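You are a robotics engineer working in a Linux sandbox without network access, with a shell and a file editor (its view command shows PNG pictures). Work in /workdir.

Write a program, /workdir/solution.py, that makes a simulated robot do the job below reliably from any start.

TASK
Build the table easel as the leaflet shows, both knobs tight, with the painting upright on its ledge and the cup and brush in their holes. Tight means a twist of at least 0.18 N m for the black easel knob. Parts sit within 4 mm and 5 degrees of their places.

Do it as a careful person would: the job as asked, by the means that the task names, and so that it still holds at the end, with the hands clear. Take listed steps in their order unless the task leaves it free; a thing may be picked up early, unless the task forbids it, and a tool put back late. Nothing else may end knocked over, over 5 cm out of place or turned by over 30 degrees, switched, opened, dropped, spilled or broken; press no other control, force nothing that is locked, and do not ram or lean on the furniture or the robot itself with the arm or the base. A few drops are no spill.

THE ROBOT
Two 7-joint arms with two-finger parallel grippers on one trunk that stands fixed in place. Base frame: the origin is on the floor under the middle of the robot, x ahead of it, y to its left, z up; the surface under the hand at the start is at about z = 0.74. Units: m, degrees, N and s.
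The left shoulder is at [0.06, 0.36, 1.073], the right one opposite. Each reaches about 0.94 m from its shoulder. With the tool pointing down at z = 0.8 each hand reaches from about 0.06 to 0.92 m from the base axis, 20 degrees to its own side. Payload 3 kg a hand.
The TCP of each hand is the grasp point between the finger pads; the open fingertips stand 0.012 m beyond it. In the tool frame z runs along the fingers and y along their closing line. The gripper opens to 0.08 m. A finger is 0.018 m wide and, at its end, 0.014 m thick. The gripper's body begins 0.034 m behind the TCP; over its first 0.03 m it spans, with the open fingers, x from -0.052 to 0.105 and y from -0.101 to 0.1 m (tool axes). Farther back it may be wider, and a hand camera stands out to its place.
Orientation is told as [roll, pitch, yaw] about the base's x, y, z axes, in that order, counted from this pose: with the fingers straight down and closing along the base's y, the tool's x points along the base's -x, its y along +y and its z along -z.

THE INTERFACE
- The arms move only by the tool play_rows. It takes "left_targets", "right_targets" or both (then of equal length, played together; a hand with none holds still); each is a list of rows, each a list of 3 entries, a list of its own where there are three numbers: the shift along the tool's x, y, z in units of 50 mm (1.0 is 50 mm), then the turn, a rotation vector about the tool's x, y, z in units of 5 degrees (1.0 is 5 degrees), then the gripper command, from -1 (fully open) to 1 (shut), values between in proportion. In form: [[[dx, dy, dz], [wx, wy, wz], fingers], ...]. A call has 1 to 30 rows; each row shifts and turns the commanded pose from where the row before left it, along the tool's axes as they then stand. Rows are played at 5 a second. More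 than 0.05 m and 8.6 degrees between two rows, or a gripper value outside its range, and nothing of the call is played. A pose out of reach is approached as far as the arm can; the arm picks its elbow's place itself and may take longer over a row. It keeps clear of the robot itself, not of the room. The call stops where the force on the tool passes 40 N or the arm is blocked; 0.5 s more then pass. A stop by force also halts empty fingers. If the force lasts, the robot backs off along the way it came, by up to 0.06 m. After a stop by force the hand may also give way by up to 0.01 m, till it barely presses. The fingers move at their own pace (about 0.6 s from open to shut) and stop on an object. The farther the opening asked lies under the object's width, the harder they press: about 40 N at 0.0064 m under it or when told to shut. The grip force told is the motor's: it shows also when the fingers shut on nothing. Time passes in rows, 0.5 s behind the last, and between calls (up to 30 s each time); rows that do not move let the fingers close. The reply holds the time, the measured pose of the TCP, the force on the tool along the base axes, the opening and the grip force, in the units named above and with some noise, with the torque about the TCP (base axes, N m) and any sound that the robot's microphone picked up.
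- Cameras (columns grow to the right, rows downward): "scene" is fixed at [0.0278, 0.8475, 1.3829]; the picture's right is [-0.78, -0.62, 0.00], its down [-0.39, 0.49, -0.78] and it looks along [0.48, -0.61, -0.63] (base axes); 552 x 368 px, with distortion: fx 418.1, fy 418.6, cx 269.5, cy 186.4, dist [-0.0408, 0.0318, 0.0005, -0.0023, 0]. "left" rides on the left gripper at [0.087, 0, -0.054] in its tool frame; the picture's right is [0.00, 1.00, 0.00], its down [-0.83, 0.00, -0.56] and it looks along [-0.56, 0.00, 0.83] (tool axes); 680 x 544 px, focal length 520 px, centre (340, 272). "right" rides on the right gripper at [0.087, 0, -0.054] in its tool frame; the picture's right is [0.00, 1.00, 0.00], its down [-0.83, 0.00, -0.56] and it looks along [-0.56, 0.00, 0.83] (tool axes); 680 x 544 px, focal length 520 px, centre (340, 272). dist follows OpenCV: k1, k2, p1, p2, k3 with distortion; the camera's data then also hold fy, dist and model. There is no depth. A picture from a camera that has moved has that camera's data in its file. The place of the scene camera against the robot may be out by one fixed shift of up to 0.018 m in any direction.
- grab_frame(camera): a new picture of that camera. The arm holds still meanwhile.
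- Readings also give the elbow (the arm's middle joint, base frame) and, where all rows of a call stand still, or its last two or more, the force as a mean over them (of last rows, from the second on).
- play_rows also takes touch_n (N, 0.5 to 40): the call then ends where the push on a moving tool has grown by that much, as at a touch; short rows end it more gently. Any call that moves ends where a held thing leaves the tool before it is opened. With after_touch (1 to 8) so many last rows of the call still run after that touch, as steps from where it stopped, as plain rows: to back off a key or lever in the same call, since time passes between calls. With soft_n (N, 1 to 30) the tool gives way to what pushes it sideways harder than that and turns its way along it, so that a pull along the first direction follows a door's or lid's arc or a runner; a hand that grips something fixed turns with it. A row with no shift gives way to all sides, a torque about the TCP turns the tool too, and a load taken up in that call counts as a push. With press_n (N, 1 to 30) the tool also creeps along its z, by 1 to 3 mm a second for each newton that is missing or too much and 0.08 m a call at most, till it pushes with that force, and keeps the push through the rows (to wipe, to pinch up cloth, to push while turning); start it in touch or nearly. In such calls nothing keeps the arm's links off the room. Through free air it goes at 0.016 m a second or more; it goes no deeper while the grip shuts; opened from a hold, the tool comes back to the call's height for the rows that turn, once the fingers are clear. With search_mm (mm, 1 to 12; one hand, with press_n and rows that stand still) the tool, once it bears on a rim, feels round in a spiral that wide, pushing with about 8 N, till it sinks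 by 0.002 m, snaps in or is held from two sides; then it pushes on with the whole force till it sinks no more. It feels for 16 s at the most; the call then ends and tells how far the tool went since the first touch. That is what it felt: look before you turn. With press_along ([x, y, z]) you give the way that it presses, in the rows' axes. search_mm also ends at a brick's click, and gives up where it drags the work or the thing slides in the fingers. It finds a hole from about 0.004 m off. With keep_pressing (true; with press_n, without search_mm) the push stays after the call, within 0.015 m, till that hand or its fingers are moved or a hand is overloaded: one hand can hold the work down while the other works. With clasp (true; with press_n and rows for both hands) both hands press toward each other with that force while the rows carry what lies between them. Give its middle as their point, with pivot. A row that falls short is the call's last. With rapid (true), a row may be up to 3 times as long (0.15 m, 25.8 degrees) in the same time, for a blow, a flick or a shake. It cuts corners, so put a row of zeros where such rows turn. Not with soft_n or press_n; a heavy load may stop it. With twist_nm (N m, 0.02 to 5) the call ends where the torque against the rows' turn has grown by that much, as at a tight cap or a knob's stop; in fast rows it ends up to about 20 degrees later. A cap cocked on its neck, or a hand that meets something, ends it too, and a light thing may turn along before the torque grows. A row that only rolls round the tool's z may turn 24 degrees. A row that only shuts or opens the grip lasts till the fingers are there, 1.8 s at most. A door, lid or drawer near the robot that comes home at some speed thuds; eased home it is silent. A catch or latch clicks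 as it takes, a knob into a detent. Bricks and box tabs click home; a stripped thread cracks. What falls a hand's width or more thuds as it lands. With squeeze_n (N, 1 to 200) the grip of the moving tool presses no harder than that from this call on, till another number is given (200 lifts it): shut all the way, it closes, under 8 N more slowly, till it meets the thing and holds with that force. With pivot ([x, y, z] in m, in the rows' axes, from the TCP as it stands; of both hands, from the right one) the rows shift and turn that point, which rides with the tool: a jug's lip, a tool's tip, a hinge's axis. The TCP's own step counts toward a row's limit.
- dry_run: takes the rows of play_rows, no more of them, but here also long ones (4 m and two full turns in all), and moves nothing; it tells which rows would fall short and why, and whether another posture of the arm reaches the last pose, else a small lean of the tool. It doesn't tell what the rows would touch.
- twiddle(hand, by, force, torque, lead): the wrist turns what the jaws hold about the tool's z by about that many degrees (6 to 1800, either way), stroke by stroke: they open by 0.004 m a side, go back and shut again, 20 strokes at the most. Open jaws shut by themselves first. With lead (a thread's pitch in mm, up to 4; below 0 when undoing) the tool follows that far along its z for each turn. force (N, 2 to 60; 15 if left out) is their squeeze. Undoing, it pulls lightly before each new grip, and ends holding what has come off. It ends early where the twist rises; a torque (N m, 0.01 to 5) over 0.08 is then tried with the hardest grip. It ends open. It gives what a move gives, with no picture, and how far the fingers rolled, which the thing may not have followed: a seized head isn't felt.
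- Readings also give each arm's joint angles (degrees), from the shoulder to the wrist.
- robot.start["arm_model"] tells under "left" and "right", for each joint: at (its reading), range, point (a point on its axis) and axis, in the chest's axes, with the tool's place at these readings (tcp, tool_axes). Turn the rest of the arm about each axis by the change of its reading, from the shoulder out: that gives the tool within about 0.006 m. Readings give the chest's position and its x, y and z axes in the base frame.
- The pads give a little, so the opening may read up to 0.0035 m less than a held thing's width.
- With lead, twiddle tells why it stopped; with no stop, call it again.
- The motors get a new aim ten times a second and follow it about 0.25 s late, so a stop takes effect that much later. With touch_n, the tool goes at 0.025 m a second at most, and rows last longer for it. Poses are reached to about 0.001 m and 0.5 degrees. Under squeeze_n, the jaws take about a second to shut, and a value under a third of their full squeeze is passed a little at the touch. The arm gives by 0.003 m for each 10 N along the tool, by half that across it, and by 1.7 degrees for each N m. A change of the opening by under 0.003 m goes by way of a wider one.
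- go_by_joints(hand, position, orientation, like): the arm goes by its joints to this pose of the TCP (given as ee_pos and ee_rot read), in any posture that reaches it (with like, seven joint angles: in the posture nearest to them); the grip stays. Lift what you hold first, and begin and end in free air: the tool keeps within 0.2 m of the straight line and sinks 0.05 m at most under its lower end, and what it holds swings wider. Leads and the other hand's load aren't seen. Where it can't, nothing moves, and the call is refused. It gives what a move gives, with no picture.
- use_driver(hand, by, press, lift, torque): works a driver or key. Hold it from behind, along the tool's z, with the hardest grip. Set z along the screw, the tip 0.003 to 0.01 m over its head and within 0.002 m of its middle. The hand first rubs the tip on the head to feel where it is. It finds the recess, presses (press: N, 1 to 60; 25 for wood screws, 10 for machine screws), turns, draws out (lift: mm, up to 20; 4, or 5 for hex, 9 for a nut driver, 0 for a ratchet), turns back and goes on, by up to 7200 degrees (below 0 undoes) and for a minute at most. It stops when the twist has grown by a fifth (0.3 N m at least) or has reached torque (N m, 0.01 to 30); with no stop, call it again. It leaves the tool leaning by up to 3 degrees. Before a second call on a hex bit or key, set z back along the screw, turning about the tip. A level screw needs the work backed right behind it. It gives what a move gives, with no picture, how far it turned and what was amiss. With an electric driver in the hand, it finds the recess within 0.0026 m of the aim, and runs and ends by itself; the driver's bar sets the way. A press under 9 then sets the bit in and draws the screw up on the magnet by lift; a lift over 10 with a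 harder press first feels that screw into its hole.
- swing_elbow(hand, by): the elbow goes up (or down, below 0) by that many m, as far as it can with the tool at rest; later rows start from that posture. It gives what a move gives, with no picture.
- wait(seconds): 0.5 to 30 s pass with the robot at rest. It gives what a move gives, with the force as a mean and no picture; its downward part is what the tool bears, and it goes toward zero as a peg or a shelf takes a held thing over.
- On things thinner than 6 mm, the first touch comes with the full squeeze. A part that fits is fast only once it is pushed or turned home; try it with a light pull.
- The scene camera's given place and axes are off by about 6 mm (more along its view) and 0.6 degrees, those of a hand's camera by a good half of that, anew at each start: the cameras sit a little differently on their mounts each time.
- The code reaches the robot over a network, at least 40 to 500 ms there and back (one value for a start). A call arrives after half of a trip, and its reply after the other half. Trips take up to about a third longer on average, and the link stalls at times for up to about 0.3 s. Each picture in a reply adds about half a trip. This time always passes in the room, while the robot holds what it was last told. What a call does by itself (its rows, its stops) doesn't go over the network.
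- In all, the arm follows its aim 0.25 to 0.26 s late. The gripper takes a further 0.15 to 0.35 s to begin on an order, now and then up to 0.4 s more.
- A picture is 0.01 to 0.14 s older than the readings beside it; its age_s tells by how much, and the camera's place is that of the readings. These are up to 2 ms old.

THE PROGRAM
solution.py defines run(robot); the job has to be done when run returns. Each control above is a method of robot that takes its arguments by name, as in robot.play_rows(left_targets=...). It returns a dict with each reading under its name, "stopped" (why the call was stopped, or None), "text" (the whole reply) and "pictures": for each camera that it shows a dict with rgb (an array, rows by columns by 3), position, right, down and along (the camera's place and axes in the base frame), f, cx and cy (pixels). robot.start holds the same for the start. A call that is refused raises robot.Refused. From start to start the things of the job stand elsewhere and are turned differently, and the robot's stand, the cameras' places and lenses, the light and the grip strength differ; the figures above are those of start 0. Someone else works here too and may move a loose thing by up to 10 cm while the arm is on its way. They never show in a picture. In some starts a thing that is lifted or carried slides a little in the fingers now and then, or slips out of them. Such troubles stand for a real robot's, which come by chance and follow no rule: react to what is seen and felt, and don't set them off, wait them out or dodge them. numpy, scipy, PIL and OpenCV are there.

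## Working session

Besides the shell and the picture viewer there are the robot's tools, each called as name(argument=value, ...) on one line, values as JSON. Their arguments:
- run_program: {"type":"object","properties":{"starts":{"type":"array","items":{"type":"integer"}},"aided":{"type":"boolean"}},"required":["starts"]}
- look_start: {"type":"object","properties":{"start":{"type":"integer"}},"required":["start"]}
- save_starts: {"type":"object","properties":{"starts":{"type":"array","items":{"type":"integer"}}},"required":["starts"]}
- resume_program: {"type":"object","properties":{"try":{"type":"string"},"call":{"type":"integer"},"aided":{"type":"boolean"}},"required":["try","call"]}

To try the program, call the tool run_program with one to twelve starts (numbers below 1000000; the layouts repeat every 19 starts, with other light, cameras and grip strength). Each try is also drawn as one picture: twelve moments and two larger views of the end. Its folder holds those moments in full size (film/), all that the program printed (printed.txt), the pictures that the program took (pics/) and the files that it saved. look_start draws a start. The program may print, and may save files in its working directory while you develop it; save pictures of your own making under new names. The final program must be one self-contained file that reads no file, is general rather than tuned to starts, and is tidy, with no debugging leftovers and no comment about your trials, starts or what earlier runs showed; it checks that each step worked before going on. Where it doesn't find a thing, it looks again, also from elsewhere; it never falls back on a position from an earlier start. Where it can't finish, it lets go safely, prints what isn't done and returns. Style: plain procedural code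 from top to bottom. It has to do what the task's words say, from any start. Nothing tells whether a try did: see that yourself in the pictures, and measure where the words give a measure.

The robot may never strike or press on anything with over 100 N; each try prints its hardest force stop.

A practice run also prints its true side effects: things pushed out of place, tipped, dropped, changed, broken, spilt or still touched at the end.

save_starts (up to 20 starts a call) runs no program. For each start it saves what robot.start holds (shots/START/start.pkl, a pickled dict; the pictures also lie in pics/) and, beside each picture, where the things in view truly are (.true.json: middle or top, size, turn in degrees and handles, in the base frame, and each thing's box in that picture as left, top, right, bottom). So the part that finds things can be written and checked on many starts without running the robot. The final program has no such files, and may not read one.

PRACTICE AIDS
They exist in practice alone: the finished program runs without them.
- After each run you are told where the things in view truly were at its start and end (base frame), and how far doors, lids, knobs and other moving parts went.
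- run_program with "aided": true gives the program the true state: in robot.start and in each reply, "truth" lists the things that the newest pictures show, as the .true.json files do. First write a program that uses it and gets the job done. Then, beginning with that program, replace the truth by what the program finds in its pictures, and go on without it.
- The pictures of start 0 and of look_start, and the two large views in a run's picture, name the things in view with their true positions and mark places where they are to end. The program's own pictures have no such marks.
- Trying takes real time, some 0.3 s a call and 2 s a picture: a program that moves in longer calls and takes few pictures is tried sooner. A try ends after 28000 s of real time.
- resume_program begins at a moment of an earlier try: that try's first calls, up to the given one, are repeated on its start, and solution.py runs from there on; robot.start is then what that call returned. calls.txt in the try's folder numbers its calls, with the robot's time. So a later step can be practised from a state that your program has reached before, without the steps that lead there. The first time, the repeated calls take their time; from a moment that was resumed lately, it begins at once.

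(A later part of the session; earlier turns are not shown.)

```bash
cd /workdir && cat src/80_work.py
```

```text
# ---------------------------------------------------------------- handling the parts

def note_grip(hand, name, pose, grip):
    """Notes that a hand has shut on a part at a pose; the pads set it straight between them."""
    held = inverse(tool(hand)) @ pose
    held = held if gap(held, inverse(grip["tool"]))[1] < 8 else inverse(grip["tool"])
    held = frame(rotation=align((held @ grip["tool"])[:3, 1], Y)) @ held
    state["held"][hand], state["bite"][hand] = (name, shifted(held, -Y * (held @ grip["tool"])[1, 3])), opening(hand)


def holds(hand, grip):
    return -3.5 * MM < opening(hand) - grip["width"] < 2.5 * MM


def pick(hand, name, grip, station):
    """Grips a part and lifts it; where the fingertips have to go near to the ground, they feel for it first."""
    _, planned, width, _ = station
    depths = np.arange(0, 10, 0.25) * MM
    room = finger_room(np.array([shifted(planned, -depth * Z) for depth in depths]), width, bodies_of(parts_now([name])))
    spare = depths[np.r_[room[:-1] < 0, True].argmax()]
    sink = np.clip(spare - MM, 0, grip["sink"])
    at = planned = shifted(planned, -sink * Z)
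    spare -= sink
    set_grip(hand, width)
    travel(hand, shifted(at, 0.04 * Z))
    settle(hand, shifted(at, 0.04 * Z), MM)
    views, others = [look(hand)], parts_now([name])
    pose, quality = refined(kind_of(name), state["poses"][name], views, spread_of(1.5, 1.5), others, True)
    print("    last look %.2f" % quality, (apply(pose, SHAPES[kind_of(name)]["middle"]) - apply(state["poses"][name], SHAPES[kind_of(name)]["middle"])) / MM)  #DBG
    expect(name, quality > 0.4 or shown(parts_named([name]), views, others) < 50)
    if nudge(hand, -0.034 * Z, 0.004, touch_n=5):
        nudge(hand, 0.05 * Z, 0.008)
        expect(name, False)
    if feel(hand, (at[2, 3] - tool(hand)[2, 3] - (spare < 6 * MM) * (spare + 3 * MM)) * Z, 3):
        at = shifted(at, np.clip(tool(hand)[2, 3] + max(spare * (spare < 6 * MM), MM) - at[2, 3], -3 * MM, 3 * MM) * Z)
    for rise in (0, 1.3 * MM, 2.6 * MM):
        settle(hand, shifted(at, rise * Z), 0.8 * MM)
        set_grip(hand, 0)
        print("    pick", name, "width %.1f" % (opening(hand) / MM), p6(inverse(at) @ tool(hand)), "dz %.1f" % ((at - planned)[2, 3] / MM), spare / MM, sink / MM)  #DBG
        if opening(hand) < grip["width"] + 2.5 * MM:
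            break
        set_grip(hand, width)
    if not holds(hand, grip):
        set_grip(hand, width)
        nudge(hand, 0.05 * Z, 0.008)
        expect(name, False)
    note_grip(hand, name, shifted(state["poses"].pop(name), (at - planned)[:3, 3]), grip)
    state["tried"].pop(name, None)
    nudge(hand, 0.04 * Z, 0.008)


def release(hand, name, width, out):
    """Lets the part, which is known by this name from now on, settle between the fingers; then opens them and draws back."""
    state["poses"][name] = tool(hand) @ state["held"].pop(hand)[1]
    set_grip(hand, min(width, opening(hand) + 4.5 * MM))
    set_grip(hand, width)
    nudge(hand, out, 0.01)


def put_down(hand, spot, station):
    name, grip = state["held"][hand]
    at = shifted(nearest_spin(name, spot, station[1] @ grip) @ inverse(grip), station[3] * Z)
    travel(hand, shifted(at, 0.02 * Z))
    settle(hand, shifted(at, 0.02 * Z), MM)
    nudge(hand, -0.014 * Z, 0.004, touch_n=3) or feel(hand, -(0.006 if station[3] else 0.012) * Z, 2, 0.6 * MM)
    print("    put_down", name, p6(inverse(at) @ tool(hand)))  #DBG
    release(hand, name, station[2], 0.05 * Z)
    state["poses"][name] = set_level(name, state["poses"][name])
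    state["poses"][name][2, 3] = spot[2, 3]


def set_aside(hand):
    """Lays the part in a hand down in a free spot."""
    name, grip = state["held"][hand][0], grip_now(hand)
    for attitude in attitudes_of(kind_of(name)):
        options = [(stations(kind_of(name), spot, [grip], bodies_of(parts_now([name])), Z, [0.024])[hand][0], spot) for spot in resting_spots(name, attitude, True)]
        station, spot = min(options, key=lambda option: option[0][0], default=((np.inf,), None))
        if np.isfinite(station[0]):
            return put_down(hand, spot, station)
    nudge(hand, (state["table"] - tool(hand)[2, 3]) * Z, 0.004, touch_n=3)
    release(hand, name, min(0.08, opening(hand) + 0.02), 0.05 * Z)
    state["missing"].add(name)


def hand_over(hand, goal):
    """Passes a slat that is held by its edges to the other hand, which takes it by its faces."""
    name, taker = state["held"][hand][0], other(hand)
    park(taker)
    set_grip(taker, 0.03)
    for giving, grip, side in meetings(hand, goal):
        if reach(hand, giving) and go(taker, drawn_back(load_pose(hand) @ side @ grip["tool"], 0.17), 8):
            break
    else:
        park(taker)
        set_aside(hand)
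        raise RuntimeError("the hands cannot meet")
    fit_load(hand, [look(taker), look(hand)])
    at = load_pose(hand) @ side @ grip["tool"]
    try:
        if not move(taker, drawn_back(at, 0.03), 0.005, touch_n=4):
            settle(taker, drawn_back(at, 0.03), MM)
            if not move(taker, at, 0.003, touch_n=3):
                set_grip(taker, 0)
        status("handed %s" % p6(grip["tool"]), taker)  #DBG
        if not holds(taker, grip):
            raise RuntimeError("the other hand missed the slat")
        note_grip(taker, name, load_pose(hand) @ side, grip)
        del state["held"][hand]
    finally:
        for empty in set(HANDS) - set(state["held"]):
            set_grip(empty, 0.055 if empty == hand else 0.03)
            move(empty, drawn_back(state["aim"][empty], 0.17), 0.015)
    park(hand)


def draw_out(name):
    """Draws a part that no grip reaches into the open, if there is a way."""
    _, hand, at, shift = min(drags(name), key=lambda drag: drag[0], default=[None] * 4)
    if hand:
        print("  drag", hand, p6(at), shift / MM, tz(kind_of(name)))  #DBG
        park(other(hand))
        set_grip(hand, 0)
        travel(hand, shifted(at, 0.03 * Z))
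        settle(hand, shifted(at, 0.03 * Z), MM)
        nudge(hand, -0.024 * Z, 0.004, touch_n=4) or feel(hand, -0.012 * Z, 3)
        state["missing"].add(name)
        state["poses"][name] = shifted(state["poses"][name], shift)
        press(hand, [shifted(state["aim"][hand], shift * max(0, row - 4) / 25) for row in range(30)], -Z, 4, soft_n=10)
        status("dragged %s" % (p6(tool(hand)) - p6(at))[:3], hand)  #DBG
        nudge(hand, 0.04 * Z, 0.008)


def push_base(hand, start, shift):
    """Slides the base with two open fingers, and looks where it has got to."""
    way = unit(shift)
    park(other(hand))
    set_grip(hand, 0.08)
    travel(hand, shifted(start, 0.04 * Z - 0.008 * way))
    settle(hand, shifted(start, 0.04 * Z - 0.008 * way), MM)
    landed = nudge(hand, -0.04 * Z, 0.004, touch_n=5)
    if not landed:
        nudge(hand, shift + 0.008 * way, 0.004, touch_n=28)
        status("pushed", hand)  #DBG
        shift = way * max(0, way @ (tool(hand) - start)[:3, 3])
        state["poses"].update({name: shifted(state["poses"][name], shift) for name in easel_names()})
        nudge(hand, -0.006 * way, 0.003)
    nudge(hand, 0.05 * Z, 0.01)
    expect("base", not landed)
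    look_over_easel()


def nearest_spin(name, pose, now):
    """Of the poses that are the same for a symmetric part, the one nearest to another."""
    count = SPINS.get(kind_of(name), 1)
    angle = yaw_of(pose[:3, :3].T @ now[:3, 0])
    return pose @ frame(rotation=turn(Z, angle if count > 2 else 180 * round(angle / 180) * (count - 1)))


def guide_moves(goal):
    """For each upright that guides a part, the move from its place on the base to where it stands."""
    return [state["poses"][guide] @ inverse(PLACES[guide]["pose"]) for guide in PLACES[goal]["on"]] or [state["poses"]["base"]]


def gate_of(goal):
    """The pose at which a part enters its place, as its guides stand, and the way in."""
    place, moves = PLACES[goal], guide_moves(goal)
    gate = shifted(place["pose"], -place["way"] * place["entry"])
    if len(moves) == 1:
        return moves[0] @ gate, moves[0][:3, :3] @ place["way"]
    ends = [apply(move @ gate, end) for move, end in zip(moves, ENDS)]
    return frame(np.mean(ends, axis=0), turn(Z, yaw_of(ends[1] - ends[0]))), -Z


def mouths_of(goal):
    """The poses from which a part enters. One that spans both uprights goes in aslant, one end after the other;
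    the first end then draws its upright along."""
    (gate, way), moves = gate_of(goal), guide_moves(goal)
    if len(moves) == 1:
        return [gate]
    aslant, nominal = gate @ frame(rotation=turn(Y, -2.4)), shifted(PLACES[goal]["pose"], PLACES[goal]["entry"] * Z)
    shifts = [apply(move @ nominal, end) - apply(aslant, end) for move, end in zip(moves, ENDS)]
    return [shifted(aslant, shift - (kind_of(goal) == "slat") * gate[:3, 0] * (gate[:3, 0] @ shift)) for shift in shifts]


def hold_at(hand, goal, pose, within=0.45 * MM):
    """Brings the part in a hand to a pose close by, minding most the end that goes in first."""
    grip = state["held"][hand][1]
    settle(hand, nearest_spin(goal, pose, load_pose(hand)) @ inverse(grip), within, apply(grip, lead_points(goal)))


def bring(hand, goal, station):
    """Carries the part to just before its place, with a look from above the easel, and measures how it sits in the hand.
    Returns the station, which is another if the part has slid in the fingers."""
    grip, (gate, way) = state["held"][hand][1], gate_of(goal)
    hover = shifted(nearest_spin(goal, gate, station[1] @ grip), state["poses"]["base"][:3, :3] @ PLACES[goal]["hover"])
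    top = max(apply(pose, SHAPES[kind]["corners"])[:, 2].max() for kind, pose in parts_named(easel_names()))
    rise = top + 0.025 - apply(hover, SHAPES[kind_of(goal)]["corners"])[:, 2].min()
    if go(hand, shifted(hover, max(rise, 0.01) * Z) @ inverse(grip)):
        watchful_look(hand)
    travel(hand, hover @ inverse(grip))
    (measure_knob if kind_of(goal) == "knob" else measure_load)(hand, goal)
    park(other(hand))
    distance, angle = gap(inverse(grip), inverse(state["held"][hand][1]))
    if distance > (3.5 if kind_of(goal) == "knob" else 5) * MM or angle > 5:
        station = end_stations(goal, [grip_now(hand)])[hand][0]
        if kind_of(goal) == "knob" or not np.isfinite(station[0]):
            set_aside(hand)
            raise RuntimeError(f"the {kind_of(goal)} has slid in the fingers")
        travel(hand, nearest_spin(goal, hover, load_pose(hand)) @ inverse(state["held"][hand][1]))
    state["placing"] = goal
    return station


KNOB_TWIST, PITCH, STROKE, KNOB_STROKES = 0.35, 1.2 * MM, 270, 7
HEXAGON = circle(1, 6)[[0, 3, 1, 4, 2, 5]]
HOPS = np.vstack([(0, 0), 1.2 * HEXAGON[:, ::-1], 2.2 * HEXAGON, 4.2 * HEXAGON[:2], 3.3 * HEXAGON[:, ::-1]]) * MM
# The ways (degrees, in the base's axes) in which a part may lean to find its hole, and how far (mm) it starts from the hole's edge.
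LEANS = {"upright": (list(itertools.product((7, -7), repeat=2)), 5), "brace": ([(8, 6), (-8, 6)], 3.5),
         "brush": (circle(10, 8), 3), "cup": (circle(6, 8), 4)}


def depth_of(hand, goal):
    gate, way = gate_of(goal)
    return (load_pose(hand)[:3, 3] - gate[:3, 3]) @ way


def draw_together(hand, goal, mouth):
    """The ledge's weight spreads the uprights: the rail, on one stud, pushes them along until they resist.
    Returns the pose at which its other hole is then over the other stud."""
    along = state["poses"]["base"][:3, 0]
    hold_at(hand, goal, shifted(mouth, 2 * MM * Z), 0.8 * MM)
    feel(hand, 0.013 * along, 2)
    status("drawn", hand)  #DBG
    return shifted(mouth, along * ((load_pose(hand) - mouth)[:3, 3] @ along - 2.5 * MM))


def push_home(hand, goal):
    """Pushes a part on with a yielding hand, harder each time; tells whether it has reached its place."""
    for force in (5, 5, 8, 11):
        before = depth_of(hand, goal)
        press(hand, [state["aim"][hand]] * 10, gate_of(goal)[1], force, soft_n=2)
        status("pushed %d" % force, hand)  #DBG
        left = PLACES[goal]["entry"] - depth_of(hand, goal)
        if left < MM or depth_of(hand, goal) < before + MM and not 3.5 * MM < left < PLACES[goal]["entry"] - (8 if kind_of(goal) == "peg" else 4) * MM:
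            break
    return left < 3.5 * MM


def lean_in(hand, goal):
    """Leans the part, slides its lowest corner into the corner of the hole and stands it up; tells whether it went home."""
    (leans, inset), base, grip = LEANS[kind_of(goal)], state["poses"]["base"][:3, :3], state["held"][hand][1]
    gate, lead, options = nearest_spin(goal, gate_of(goal)[0], load_pose(hand)), lead_points(goal), []
    for lean in [base @ (*lean, 0) for lean in leans]:
        corner = lead[(apply(gate, lead) @ lean).argmax()]
        about, slide = frame(apply(gate, corner)), unit(lean) * inset * MM
        start = shifted(about @ frame(rotation=turn(np.cross(Z, lean), 1)) @ inverse(about) @ gate, 2 * MM * Z - slide) @ inverse(grip)
        room = room_along(hand, [shifted(start, by) for by in (0 * Z, 2 * slide - 0.008 * Z)], loaded=False).min()
        options.append((room - 0.002 * tilt_cost(start), start, corner, slide))
    options.sort(key=lambda option: -option[0])
    print("    leans", *["%.1f" % (option[0] / MM) for option in options])  #DBG
    for wider, (_, start, corner, slide) in zip((1, 1.35, 1.7), [option for k, option in enumerate(options) if k == 0 or option[0] > 0] * 3):
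        start, slide = shifted(start, slide - wider * slide), wider * slide
        move(hand, shifted(start, 0.005 * Z + slide / 2), 0.01, 3)
        settle(hand, start, 0.8 * MM, apply(grip, corner[None]))
        feel(hand, -0.008 * Z, 1.5)
        status("touch", hand)  #DBG
        press(hand, line(hand, state["aim"][hand], shifted(state["aim"][hand], 2 * slide), 0.8 * MM), -Z, 2)
        upright = shifted(gate, apply(load_pose(hand), corner) - apply(gate, corner)) @ inverse(grip)
        press(hand, line(hand, state["aim"][hand], upright, 2 * MM, 1.5), -Z, 2, soft_n=2)
        status("stood", hand)  #DBG
        if push_home(hand, goal):
            return True
        nudge(hand, Z * (depth_of(hand, goal) + 0.008), 3 * MM)
    return False


def hop_in(hand, goal):
    """Feels the part into its place, with small hops where it lands on the rim; tells whether it went in."""
    way, inside = gate_of(goal)[1], (7.5 if kind_of(goal) == "peg" else 3) * MM
    across = state["poses"]["base"][:3, :3] @ align(-Z, PLACES[goal]["way"])[:, :2]
    for end, mouth in enumerate(mouths_of(goal)):
        if end and kind_of(goal) == "rail":
            mouth = draw_together(hand, goal, mouth)
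        for hop in HOPS:
            hold_at(hand, goal, shifted(mouth, across @ hop - way * 2 * MM))
            feel(hand, way * (inside + 4.5 * MM), 1.5)
            if kind_of(goal) == "peg" and 4.5 * MM < depth_of(hand, goal) < inside:
                feel(hand, way * 5 * MM, 3)
            status("hop %s" % (hop / MM), hand)  #DBG
            if (load_pose(hand) - mouth)[:3, 3] @ way > inside:
                break
            nudge(hand, -way * 2.5 * MM, 2 * MM)
        else:
            return False
    return True


def slide_home(hand, goal, short):
    """Slides the entered part on, to its place or to short of it, from where it drops; tells whether it got there."""
    gate, way = gate_of(goal)
    left = lambda: PLACES[goal]["entry"] - depth_of(hand, goal)
    if kind_of(goal) == "rail":
        gate = shifted(state["poses"]["base"] @ PLACES[goal]["pose"], -way * PLACES[goal]["entry"])
    for _ in range(3):
        if len(PLACES[goal]["on"]) == 2:
            hold_at(hand, goal, shifted(gate, way * depth_of(hand, goal)), 0.8 * MM)
        if left() > short + 6 * MM:
            nudge(hand, way * (left() - short - 4 * MM), 2.5 * MM, touch_n=4)
            status("slide", hand)  #DBG
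        elif not feel(hand, way * (left() - short + 3 * MM * (short == 0)), 4) or left() < short + 2.5 * MM:
            break
    status("home", hand)  #DBG
    return left() < short + (12 if PLACES[goal]["drop"] else 2.5) * MM and kind_of(goal) != "peg" or short == 0 and push_home(hand, goal)


def press_peg(goal):
    """Pushes a peg home with shut fingertips, since the ledge works it outward when the easel rocks; tells whether it felt home."""
    seat, way = seat_of(goal, state["poses"][goal]), gate_of(goal)[1]
    found = peg_stations(seat, parts_now([goal]))
    options = sorted(((cost, at, hand) for hand in HANDS for cost, at, _, _ in found[hand] if np.isfinite(cost)), key=lambda option: option[0])
    for cost, at, hand in options[:5]:
        print("    press_peg", goal, hand, "%.1f" % cost)  #DBG
        park(other(hand))
        set_grip(hand, 0)
        if reach(hand, shifted(at, -0.022 * way)):
            break
    else:
        return False
    settle(hand, shifted(at, -0.022 * way), MM)
    left = lambda: (at - tool(hand))[:3, 3] @ way
    for force in (3, 5):
        felt = feel(hand, way * (left() + 6 * MM), force)
        status("peg left %.1f" % (left() / MM), hand)  #DBG
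        if left() < 1.5 * MM:
            break
    home = felt and -5 * MM < left() < 3 * MM
    nudge(hand, -way * (0.015 - left()), 0.005)
    true_state(goal)  #DBG
    if home:
        state["poses"][goal] = seat
    return home


def weight_on(hand):
    return -call("wait", seconds=1.0)[hand + "_mean force"][2]


def catch_thread(hand, goal):
    """Sets the knob on its stud and turns it a little; tells whether a light pull shows that the thread has caught."""
    gate, free = gate_of(goal)[0], weight_on(hand)
    for hop in HOPS[:13]:
        hold_at(hand, goal, shifted(gate, 1.3 * tool(hand)[:3, :2] @ hop[::-1] + 3 * MM * Z), 0.6 * MM)
        feel(hand, -7 * MM * Z, 2)
        status("stud %s" % (hop / MM), hand)  #DBG
        press(hand, [spun(hand, -angle) for angle in range(0, 105, 8)], -Z, 3, soft_n=1.5)
        status("turned", hand)  #DBG
        nudge(hand, 3.5 * MM * Z, MM)
        if weight_on(hand) > free + 0.7:
            feel(hand, -5 * MM * Z, 3)
            return True
        nudge(hand, 2 * MM * Z, MM)
        move(hand, spun(hand, 104))
    nudge(hand, 0.008 * Z)
    return False


def rolled(hand, degrees):
    """Poses that roll the tool about its own axis."""
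    count = int(abs(degrees) / 23) + 1
    return [state["aim"][hand] @ frame(rotation=turn(Z, degrees * (k + 1) / count)) for k in range(count)]


def run_down(hand):
    """Runs the caught knob down most of its thread, in long strokes with a light grip."""
    sense = np.sign(arm_chain(hand, joints(hand)[None])[1][0, 6] @ tool(hand)[:3, 2])
    for _ in range(KNOB_STROKES):
        back = rolled(hand, sense * (EASY_POSTURE[6] - joints(hand)[6]) - STROKE / 2)
        if set_grip(hand, 0.036, back + [shifted(back[-1], -PITCH * STROKE / 360 * Z)]) or set_grip(hand, 0.0245, rolled(hand, STROKE)):
            raise RuntimeError("the hand was stopped while it turned the knob")
        status("stroke %s %s" % (joints(hand)[6], tz("knob")), hand)  #DBG
    set_grip(hand, 0.036, rolled(hand, -STROKE / 2))


def tighten(hand, goal):
    """Turns the knob on until a new grip no longer moves it before the twist has risen."""
    for _ in range(8):
        reply = call("twiddle", hand=hand, by=1800, lead=PITCH / MM, torque=KNOB_TWIST, force=40)
        state["aim"][hand] = tool(hand)
        status("twiddle %s %s" % (reply["fingers rolled"], reply["stopped"]), hand)  #DBG
        if "torque asked for" in (reply["stopped"] or "") and abs(reply["fingers rolled"]) < 20:
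            state["tight"].add(goal)
            break
    set_grip(hand, 0.045)
    nudge(hand, 0.03 * Z, 0.01)
    state["poses"][goal] = guide_moves(goal)[0] @ PLACES[goal]["pose"]
    if goal not in state["tight"]:
        raise RuntimeError("the knob does not get tight")


def fit_knob(hand, goal, station):
    bring(hand, goal, station)
    if not catch_thread(hand, goal):
        raise RuntimeError("the knob does not catch on its stud")
    centre = load_pose(hand)[:3, 3]
    release(hand, goal, 0.042, 0 * Z)
    settle(hand, posed(centre + 0.016 * Z, spin_and_lean(tool(hand))[0]), MM)
    checkpoint("caught")  #DBG
    run_down(hand)
    tighten(hand, goal)


def tighten_again(hand, goal):
    """Goes back to a knob that is on its stud, and turns it tight."""
    above = [posed(state["poses"][goal][:3, 3] + 0.046 * Z, spin) for spin in range(0, 360, 30)]
    above = above[arm_room(hand, np.array(above), bodies_of(parts_now()), spine_parked(other(hand)), 0.1).argmax()]
    park(other(hand))
    set_grip(hand, 0.042)
    travel(hand, above)
    settle(hand, above, MM)
    nudge(hand, -0.03 * Z, 0.004, touch_n=3)
    tighten(hand, goal)


def fit_part(hand, goal, station):
    station, way = bring(hand, goal, station), gate_of(goal)[1]
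    if not (lean_in(hand, goal) if kind_of(goal) in LEANS else hop_in(hand, goal) and slide_home(hand, goal, station[3])):
        nudge(hand, -way * max(0, depth_of(hand, goal) + 0.01), 3 * MM)
        raise RuntimeError(f"the {kind_of(goal)} does not go in")
    release(hand, goal, station[2], -way * (depth_of(hand, goal) + 0.012))
    state["poses"][goal] = state["poses"][goal] @ PLACES[goal]["tips"]


def seat_of(goal, near):
    """Where a part belongs as the easel stands, turned like a pose near it."""
    moves, place = guide_moves(goal), PLACES[goal]
    return nearest_spin(goal, (moves[0] if len(moves) == 1 else state["poses"]["base"]) @ place["pose"] @ place["tips"], near)


def misfit(goal, pose):
    """How far (m) and by what angle (degrees) a pose is off a part's seat."""
    seat, middle = seat_of(goal, pose), SHAPES[kind_of(goal)]["middle"]
    return np.linalg.norm(apply(pose, middle) - apply(seat, middle)), gap(pose, seat)[1]


def check_seat(hand, goal):
    """Looks whether a part sits in its place, in doubt with both hands' cameras; if not, it counts as loose again."""
    kind, way, seat = kind_of(goal), gate_of(goal)[1], seat_of(goal, state["poses"][goal])
    short = (seat - state["poses"][goal])[:3, 3] @ way
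    starts = [seat, shifted(state["poses"][goal], way * short)] + [shifted(state["poses"][goal], way * part) for part in np.arange(0, short - 0.003, 0.006)]
    state["poses"][goal], views, quality = starts[1], [], 0.0
    spread = spread_of([1.5, 1.5, 0.5], 0.5) if kind == "knob" else spread_of(1.5, 1.5)
    for eye in (hand, other(hand)):
        park(other(eye))
        fresh = easel_views(eye, goal, goal, seat, 0.8 * MM)
        anchor(fresh, apply(seat, lead_points(goal)).mean(0), goal)
        views += fresh
        if views:
            fits = [(fit([(kind, start)], views, start, spread, parts_now([goal]), play=True), start) for start in starts]
            (move, quality), start = max(fits, key=lambda found: found[0][1] + 0.1 * (misfit(goal, found[0][0] @ found[1])[0] < 5 * MM))
            state["poses"][goal] = move @ start
            distance, angle = misfit(goal, move @ start)
            note_fit(views)  #DBG
            true_state(goal)  #DBG
            print("    seat %.1f mm %.1f deg" % (distance / MM, angle), *["%.2f" % found[0][1] for found in fits], p6(inverse(seat) @ move @ start))  #DBG
            if quality > 0.5 and distance < 5 * MM and angle < 6:
                break
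    else:
        if views and not (kind == "peg" and press_peg(goal)):
            state["poses"][goal + " astray"] = state["poses"].pop(goal)
            expect(goal + " astray", quality > 0.7)
            raise RuntimeError(f"the {kind} does not sit in its place")
    state["poses"][goal][2, 3] = seat[2, 3]
```

```bash
cd /workdir && cat src/40_motion.py src/35_room.py
```

```text
# ---------------------------------------------------------------- moving

def call(name, **arguments):
    """Gives the robot an order, and notices when a held part has left the fingers."""
    reply = getattr(state["robot"], name)(**arguments)
    state["read"].update(reply)
    note_call(name, arguments, reply)  #DBG
    for hand, (part, _) in list(state["held"].items()):
        gone = hand + "_targets" in arguments and "left the tool" in (reply["stopped"] or "")
        if state["grip"][hand] == 1 and (gone or opening(hand) < 0.6 * state["bite"][hand]):
            state["aim"].update({moved: tool(moved) for moved in HANDS if reply.get("stopped") and moved + "_targets" in arguments})
            if state["placing"]:
                state["poses"][state["placing"]] = load_pose(hand)
            else:
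                state["poses"][part] = shifted(load_pose(hand), -Z)
                state["missing"].add(part)
            del state["held"][hand]
            raise RuntimeError(f"the {kind_of(part)} slipped out of the fingers")
    return reply


def tool(hand):
    return tool_pose(state["read"], hand)


def load_pose(hand):
    return tool(hand) @ state["held"][hand][1]


def opening(hand):
    return state["read"][hand + "_grip_width"]


def joints(hand):
    return np.array(state["read"][hand + "_joint angles"], float)


def posed(position, spin=0.0, lean=(0, 0, 0)):
    """A tool pose: fingers down, spun about the vertical, then leaned by a rotation vector (degrees)."""
    return frame(position, turn(lean, 1) @ turn(Z, spin) @ DOWN)


def spin_and_lean(pose):
    lean = align(-Z, pose[:3, 2])
    return yaw_of(lean.T @ -pose[:3, 0]), np.degrees(Rotation.from_matrix(lean).as_rotvec())


def line(hand, start, end, step=0.048, angle=8.2):
    """Poses from start (left out) to end; the tool spins the way round that the wrist allows."""
    (spin0, lean0), (spin1, lean1) = spin_and_lean(start), spin_and_lean(end)
    spin = wrist_roll(hand, end)[0] - wrist_roll(hand, start)[0]
    spin = wrap(spin1 - spin0) if abs(spin) > 340 else spin
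    shift = end[:3, 3] - start[:3, 3]
    at = lambda t: posed(start[:3, 3] + t * shift, spin0 + t * spin, lean0 + t * (lean1 - lean0))
    rate = max(100 * gap(at(t), at(t + 0.01))[1] for t in (0, 0.5, 0.99))
    count = int(np.ceil(max(np.linalg.norm(shift) / step, rate / angle, 1e-6)))
    return [at(t) for t in np.arange(1, count + 1) / count]


def rows_to(hand, poses):
    rows = []
    for before, after in zip([state["aim"][hand]] + poses, poses):
        step = inverse(before) @ after
        rows.append([(step[:3, 3] / 0.05).tolist(), (np.degrees(turn_between(np.eye(4), step)) / 5).tolist(), state["grip"][hand]])
    return rows


def play(hand, poses, **options):
    """Plays a list of poses; returns why the arm stopped early, or None."""
    for first in range(0, len(poses), 30):
        part = poses[first:first + 30]
        reply = call("play_rows", **{hand + "_targets": rows_to(hand, part)}, **options)
        if reply["stopped"]:
            state["aim"][hand] = aim_after_stop(hand, [state["aim"][hand]] + part, reply["stopped"])
            return reply["stopped"]
        if "out of reach" in reply["text"] and (gap(tool(hand), part[-1])[0] > 0.005 or gap(tool(hand), part[-1])[1] > 2):
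            state["aim"][hand] = tool(hand)
            raise RuntimeError(f"the {hand} arm fell short")
        state["aim"][hand] = part[-1]
    return None


def aim_after_stop(hand, poses, reason):
    if "on the row's line" not in reason:
        return tool(hand)
    nearest = min(poses, key=lambda pose: gap(pose, tool(hand))[0])
    way = unit(poses[-1][:3, 3] - poses[0][:3, 3])
    return shifted(nearest, way * (way @ (tool(hand)[:3, 3] - nearest[:3, 3])))


def move(hand, end, step=0.048, angle=8.2, **options):
    return play(hand, line(hand, state["aim"][hand], end, step, angle), **options)


def routes(hand, end):
    """Clear ways to a pose, each a list of poses: up, across and down, with a step aside at either end if need be.
    A load is carried as low as may be."""
    start = state["aim"][hand]
    lowest, pinch = max(start[2, 3], end[2, 3]), min(0, room_along(hand, [start])[0] - MM)
    asides = [0.09 * turn(Z, angle)[0] + 0.01 * Z for angle in (90, -90, 0, 180, 45, -45, 135, -135)]
    rises, narrow = [0, 0.03, 0.07, 0.12, 0.18, 0.25, 0.33, *-np.arange(0.06, abs(start - end)[2, 3], 0.06)], []
    for first, last in [(0, 0)] + [pair for aside in asides for pair in ((aside, 0), (0, aside))]:
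        feet, best = [shifted(start, first), shifted(end, last)], (0, None)
        for rise in sorted(rises) if hand in state["held"] else rises:
            corners = [start, feet[0], *[shifted(foot, Z * max(0, lowest + rise - foot[2, 3])) for foot in feet], feet[1], end]
            legs = [(a, b) for a, b in zip(corners, corners[1:]) if max(gap(a, b)) > 1e-5] or [(start, end)]
            poses = np.array([pose for a, b in legs for pose in line(hand, a, b, 0.02, 8)])
            from_ends = np.min([np.linalg.norm(poses[:, :3, 3] - pose[:3, 3], axis=1) for pose in (start, end)], axis=0)
            room = room_along(hand, poses) - pinch * (from_ends < 0.05)
            room = (room + np.where(room > 0, 0.01 * np.clip(1 - from_ends / 0.15, 0, 1), 0)).min()
            if room > best[0]:
                best = room, [pose for a, b in legs for pose in line(hand, a, b)]
            if room > 0.01:
                yield best[1]
                break
        else:
            if best[0] > 0:
                narrow.append(best)
    yield from (way for _, way in sorted(narrow, key=lambda option: -option[0]))


def in_reach(hand, poses):
    some = poses[::-len(poses) // 30][::-1]
    reply = state["robot"].dry_run(**{hand + "_targets": rows_to(hand, some)})
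    note_dry(hand, reply)  #DBG
    return "fall short" not in reply["text"]


def raise_elbow(hand):
    """The elbow sags as the hand goes about; where the forearm has room, this takes it back up."""
    angles = np.array([joints(hand), postures(hand, tool(hand)[None])[0][0]])
    sag = np.diff(arm_chain(hand, angles)[0][:, 3, 2])[0]
    if sag > 0.008 and link_room(hand, angles, bodies_of(parts_now()) + arm_bodies(other(hand)), 0.05)[0].min() > 0.03:
        call("swing_elbow", hand=hand, by=float(sag))
        print("    swing %.0f -> %.0f" % (sag / MM, (arm_chain(hand, np.array([angles[1], joints(hand)]))[0][:, 3, 2] @ (1, -1)) / MM), p6(inverse(state["aim"][hand]) @ tool(hand)))  #DBG


def go(hand, end, tries=3):
    """Goes to a pose by a clear way that the arm can follow; tells whether there was one."""
    distance, angle = gap(tool(hand), state["aim"][hand])
    if distance > 5 * MM or angle > 2:
        print("    RESYNC", hand, distance, angle)  #DBG
        state["aim"][hand] = tool(hand)
    raise_elbow(hand)
    for way in itertools.islice(routes(hand, end), tries):
        if in_reach(hand, way):
            if play(hand, way) or np.linalg.norm(state["read"][hand + "_wrist_force"]) > 12:
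                raise RuntimeError(f"the {hand} hand was stopped on its way")
            return True
    return False


def reach(hand, end):
    """Goes to a pose, if need be by way of the hand's parking place and with the other hand out of the way; tells whether it could."""
    if go(hand, end, 8):
        return True
    checkpoint("detour", hand=hand, end=end)  #DBG
    if other(hand) not in state["held"]:
        park(other(hand))
    if go(hand, end, 4):
        return True
    park(hand)
    return go(hand, end, 17)


def travel(hand, end):
    if not reach(hand, end):
        checkpoint("no way", hand=hand, end=end)  #DBG
        raise RuntimeError(f"there is no clear way for the {hand} hand")


def park(hand):
    """Takes a hand out of the other's way, and its arm back to the posture that the plans count on."""
    spot = parked(hand)
    if gap(spot, state["aim"][hand])[0] > 0.01 and not go(hand, spot, 17):
        checkpoint("no way", hand=hand, end=spot)  #DBG
        raise RuntimeError(f"there is no clear way back for the {hand} hand")
    if np.abs(joints(hand) - state["home"][hand]).max() > 15:
        call("go_by_joints", hand=hand, position=spot[:3, 3].tolist(), orientation=[0.0, 0.0, 0.0], like=state["home"][hand].tolist())
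        state["aim"][hand] = spot


def settle(hand, goal, within, points=np.zeros((1, 3))):
    """Brings some points that ride with the tool to where a goal pose has them; a single move misses by a millimetre or two."""
    for _ in range(5):
        now, aim = tool(hand), state["aim"][hand]
        misses, twist = apply(goal, points) - apply(now, points), turn_between(now, goal)
        miss, askew = misses.mean(0), np.linalg.norm(twist) > np.radians(0.8)
        if np.linalg.norm(misses, axis=1).max() < within and not askew:
            return
        gain = 1.0 if np.linalg.norm(miss) > 3 * MM or np.linalg.norm(twist) > np.radians(1.5) else 0.6
        twist *= askew or np.linalg.norm(misses - miss, axis=1).max() > 0.7 * within
        pivot = frame(apply(aim, points).mean(0))
        move(hand, pivot @ small_move(gain * np.r_[miss, twist]) @ inverse(pivot) @ aim, 0.006, 2)


def feel(hand, by, force, step=0.7 * MM):
    """Moves slowly until the push has grown by force; tells whether it has."""
    return nudge(hand, by, step, touch_n=force) is not None


def press(hand, poses, way, force, **options):
    """Plays poses while the tool keeps pushing along a way."""
    along = state["aim"][hand][:3, :3].T @ way
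    call("play_rows", **{hand + "_targets": rows_to(hand, poses)}, press_n=force, press_along=along.tolist(), **options)
    state["aim"][hand] = tool(hand)


def nudge(hand, by, step=0.02, **options):
    return move(hand, shifted(state["aim"][hand], by), step, **options)


def spun(hand, degrees):
    """The hand's aim, turned about the vertical through its load."""
    about = frame(load_pose(hand)[:3, 3])
    return about @ frame(rotation=turn(Z, degrees)) @ inverse(about) @ state["aim"][hand]


def set_grip(hand, width, then=()):
    state["grip"][hand] = float(np.clip(1 - width / 0.04, -1, 1))
    return play(hand, [state["aim"][hand], *then])


def look(hand):
    picture = call("grab_frame", camera=hand)["pictures"][hand]
    view = blank_view(hand, given_pose(picture) @ inverse(state["bracket"][hand]), opening(hand), arm_bodies(other(hand)))
    view["rgb"] = np.asarray(picture["rgb"], np.uint8)
    view["light"] = light_of(view["rgb"])
    keep_view(view)  #DBG
    return view


def eye_pose(hand, target, distance, heading, tilt, roll=0.0):
    """The tool pose whose camera looks at a point, tilted from straight down toward a heading and rolled about its view."""
    bracket = state["bracket"][hand]
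    rotation = turn(Z, heading) @ turn(Y, np.degrees(np.arccos(bracket[2, 2])) - tilt) @ DOWN @ turn(bracket[:3, 2], roll)
    return frame(target - rotation @ (bracket[:3, 3] + distance * bracket[:3, 2]), rotation)


def start_up(robot):
    state.update(robot=robot, read=dict(robot.start), mount={hand: np.eye(4) for hand in HANDS}, grip={hand: -1.0 for hand in HANDS})
    state.update(poses={}, held={}, bite={}, missing=set(), tried={}, tight=set(), placing=None)
    state.update(margin=4 * MM, table=0.74, lens=robot.start["pictures"])
    state["aim"] = {hand: tool(hand) for hand in HANDS}
    state["bracket"] = {hand: inverse(tool(hand)) @ given_pose(robot.start["pictures"][hand]) for hand in HANDS}

    chest = frame(robot.start["chest position"], np.array(robot.start["chest axes"]).T)
    state["arm"] = {}
    for hand in HANDS:
        model = robot.start["arm_model"][hand]
        axes = Rotation.from_matrix(np.array(model["tool_axes"]).T).as_matrix()
        state["arm"][hand] = {"at": np.array(model["at"]), "range": np.array(model["range"]), "point": apply(chest, model["point"]),
                              "axis": unit(np.array(model["axis"]) @ chest[:3, :3].T), "tool": chest @ frame(model["tcp"], axes)}
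    state["home"] = {hand: postures(hand, parked(hand)[None])[0][0] for hand in HANDS}


# ---------------------------------------------------------------- keeping clear

def kind_of(name):
    return name.split()[0]


def parts_now(without=()):
    """(kind, pose) of every known thing, also of those in a hand; a missing one counts where it was last seen."""
    held = {name: tool(hand) @ grip for hand, (name, grip) in state["held"].items()}
    return [(kind_of(name), pose) for name, pose in {**state["poses"], **held}.items() if name not in without]


def bodies_of(parts):
    return [(pose, SHAPES[kind]["solids"]) for kind, pose in parts]


def hand_bodies(pose, width):
    return [(pose, PALM)] + [(pose @ finger, FINGER) for finger in finger_poses(width)]


def arm_bodies(hand):
    points = arm_chain(hand, joints(hand)[None])[0][0]
    links = [(frame(points[a], align(Z, unit(points[b] - points[a]))), LINK) for a, b in ((1, 3), (3, 4))]
    return links + hand_bodies(tool(hand), opening(hand))


def spine_now(hand):
    return spine_points(hand, joints(hand)[None])[0][0]


def spine_parked(hand):
    return spine_points(hand, state["home"][hand][None])[0][0]


def other(hand):
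    return HANDS[1 - HANDS.index(hand)]


def distances(bodies, points, limit, table=True):
    """How far each point is from the table and the (pose, pieces) bodies, up to limit."""
    flat = points.reshape(-1, 3)
    columns = np.ascontiguousarray(flat.T)
    nearest = np.minimum(columns[2] - state["table"] * table, limit)
    for pose, pieces in bodies:
        corners = apply(pose, np.vstack([piece["corners"] for piece in pieces]))
        low, high = corners.min(0) - limit, corners.max(0) + limit
        near = np.nonzero(columns[2] < high[2])[0]
        for axis in (1, 0, 2):
            values = columns[axis, near]
            near = near[(values > low[axis]) & (values < high[axis])]
        if len(near):
            local = apply(inverse(pose), flat[near]).T
            for piece in pieces:
                sides = piece["planes"][:, :3] @ local + piece["planes"][:, 3:]
                away = sides.max(0)
                if len(sides) == 6:
                    away = np.minimum(away, 0) + np.sqrt((np.maximum(sides, 0) ** 2).sum(0))
                nearest[near] = np.minimum(nearest[near], away)
    return nearest.reshape(points.shape[:-1])


def carried(poses, points):
    return points @ poses[:, :3, :3].transpose(0, 2, 1) + poses[:, None, :3, 3]


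def finger_points(width):
    return np.vstack([apply(finger, FINGER_SKIN) for finger in finger_poses(width)])


def finger_room(poses, width, bodies, limit=0.012):
    return distances(bodies, carried(poses, finger_points(width)), limit).min(1)


def palm_room(poses, bodies, limit=0.012):
    return distances(bodies, carried(poses, PALM_SKIN), limit + state["margin"]).min(1) - state["margin"]


def link_room(hand, angles, bodies, limit):
    """For rows of joint angles: the forearm's spare room, and the arm's spine."""
    spine, bulge = spine_points(hand, angles)
    return distances(bodies, np.hstack([spine[:, 5:17], bulge]), limit + LINK_RADIUS).min(1) - LINK_RADIUS, spine


def arm_room(hand, poses, bodies, mate, limit=0.012, passing=False):
    """Spare room of the arm's links at each tool pose, from bodies, from the other arm's spine and from the joints' limits.

    Passing means that the poses are a path from where the arm is; less is asked for there than where the hand has to work.
    """
    reserve, slack = (3, 0.02) if passing else (28, 0)
    angles, spare = postures(hand, poses)
    room, spine = link_room(hand, angles, bodies, 0.15 if passing else limit)
    if passing and room.min() < 0.15 and spare.min() > 0:
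        room = link_room(hand, postures(hand, poses, joints(hand))[0], bodies, limit)[0] + 6 * MM
    apart = (np.linalg.norm(spine[:, 5:, None] - mate, axis=-1) - ARM_SPACING).min((1, 2)) + slack
    return np.min([np.minimum(room, limit), 0.014 * (spare / reserve - 1 / 7), apart / 3], axis=0)


def room_along(hand, poses, limit=0.012, loaded=True):
    """Spare room of the whole arm and its load at each pose of a path."""
    poses = np.array(poses)
    load = state["held"].get(hand)
    bodies = bodies_of(parts_now(load[:1] if load else ()))
    mate = arm_bodies(other(hand))
    room = np.min([finger_room(poses, opening(hand), bodies, limit), palm_room(poses, bodies, limit),
                   distances(mate, carried(poses, PALM_SKIN[::3]), limit + 0.02, False).min(1) - 0.02,
                   arm_room(hand, poses, bodies, spine_now(other(hand)), limit, True)], axis=0)
    if load and loaded:
        skin = apply(load[1], SHAPES[kind_of(load[0])]["skin"])
        room = np.minimum(room, distances(bodies + mate, carried(poses, skin), limit).min(1))
    return room
```

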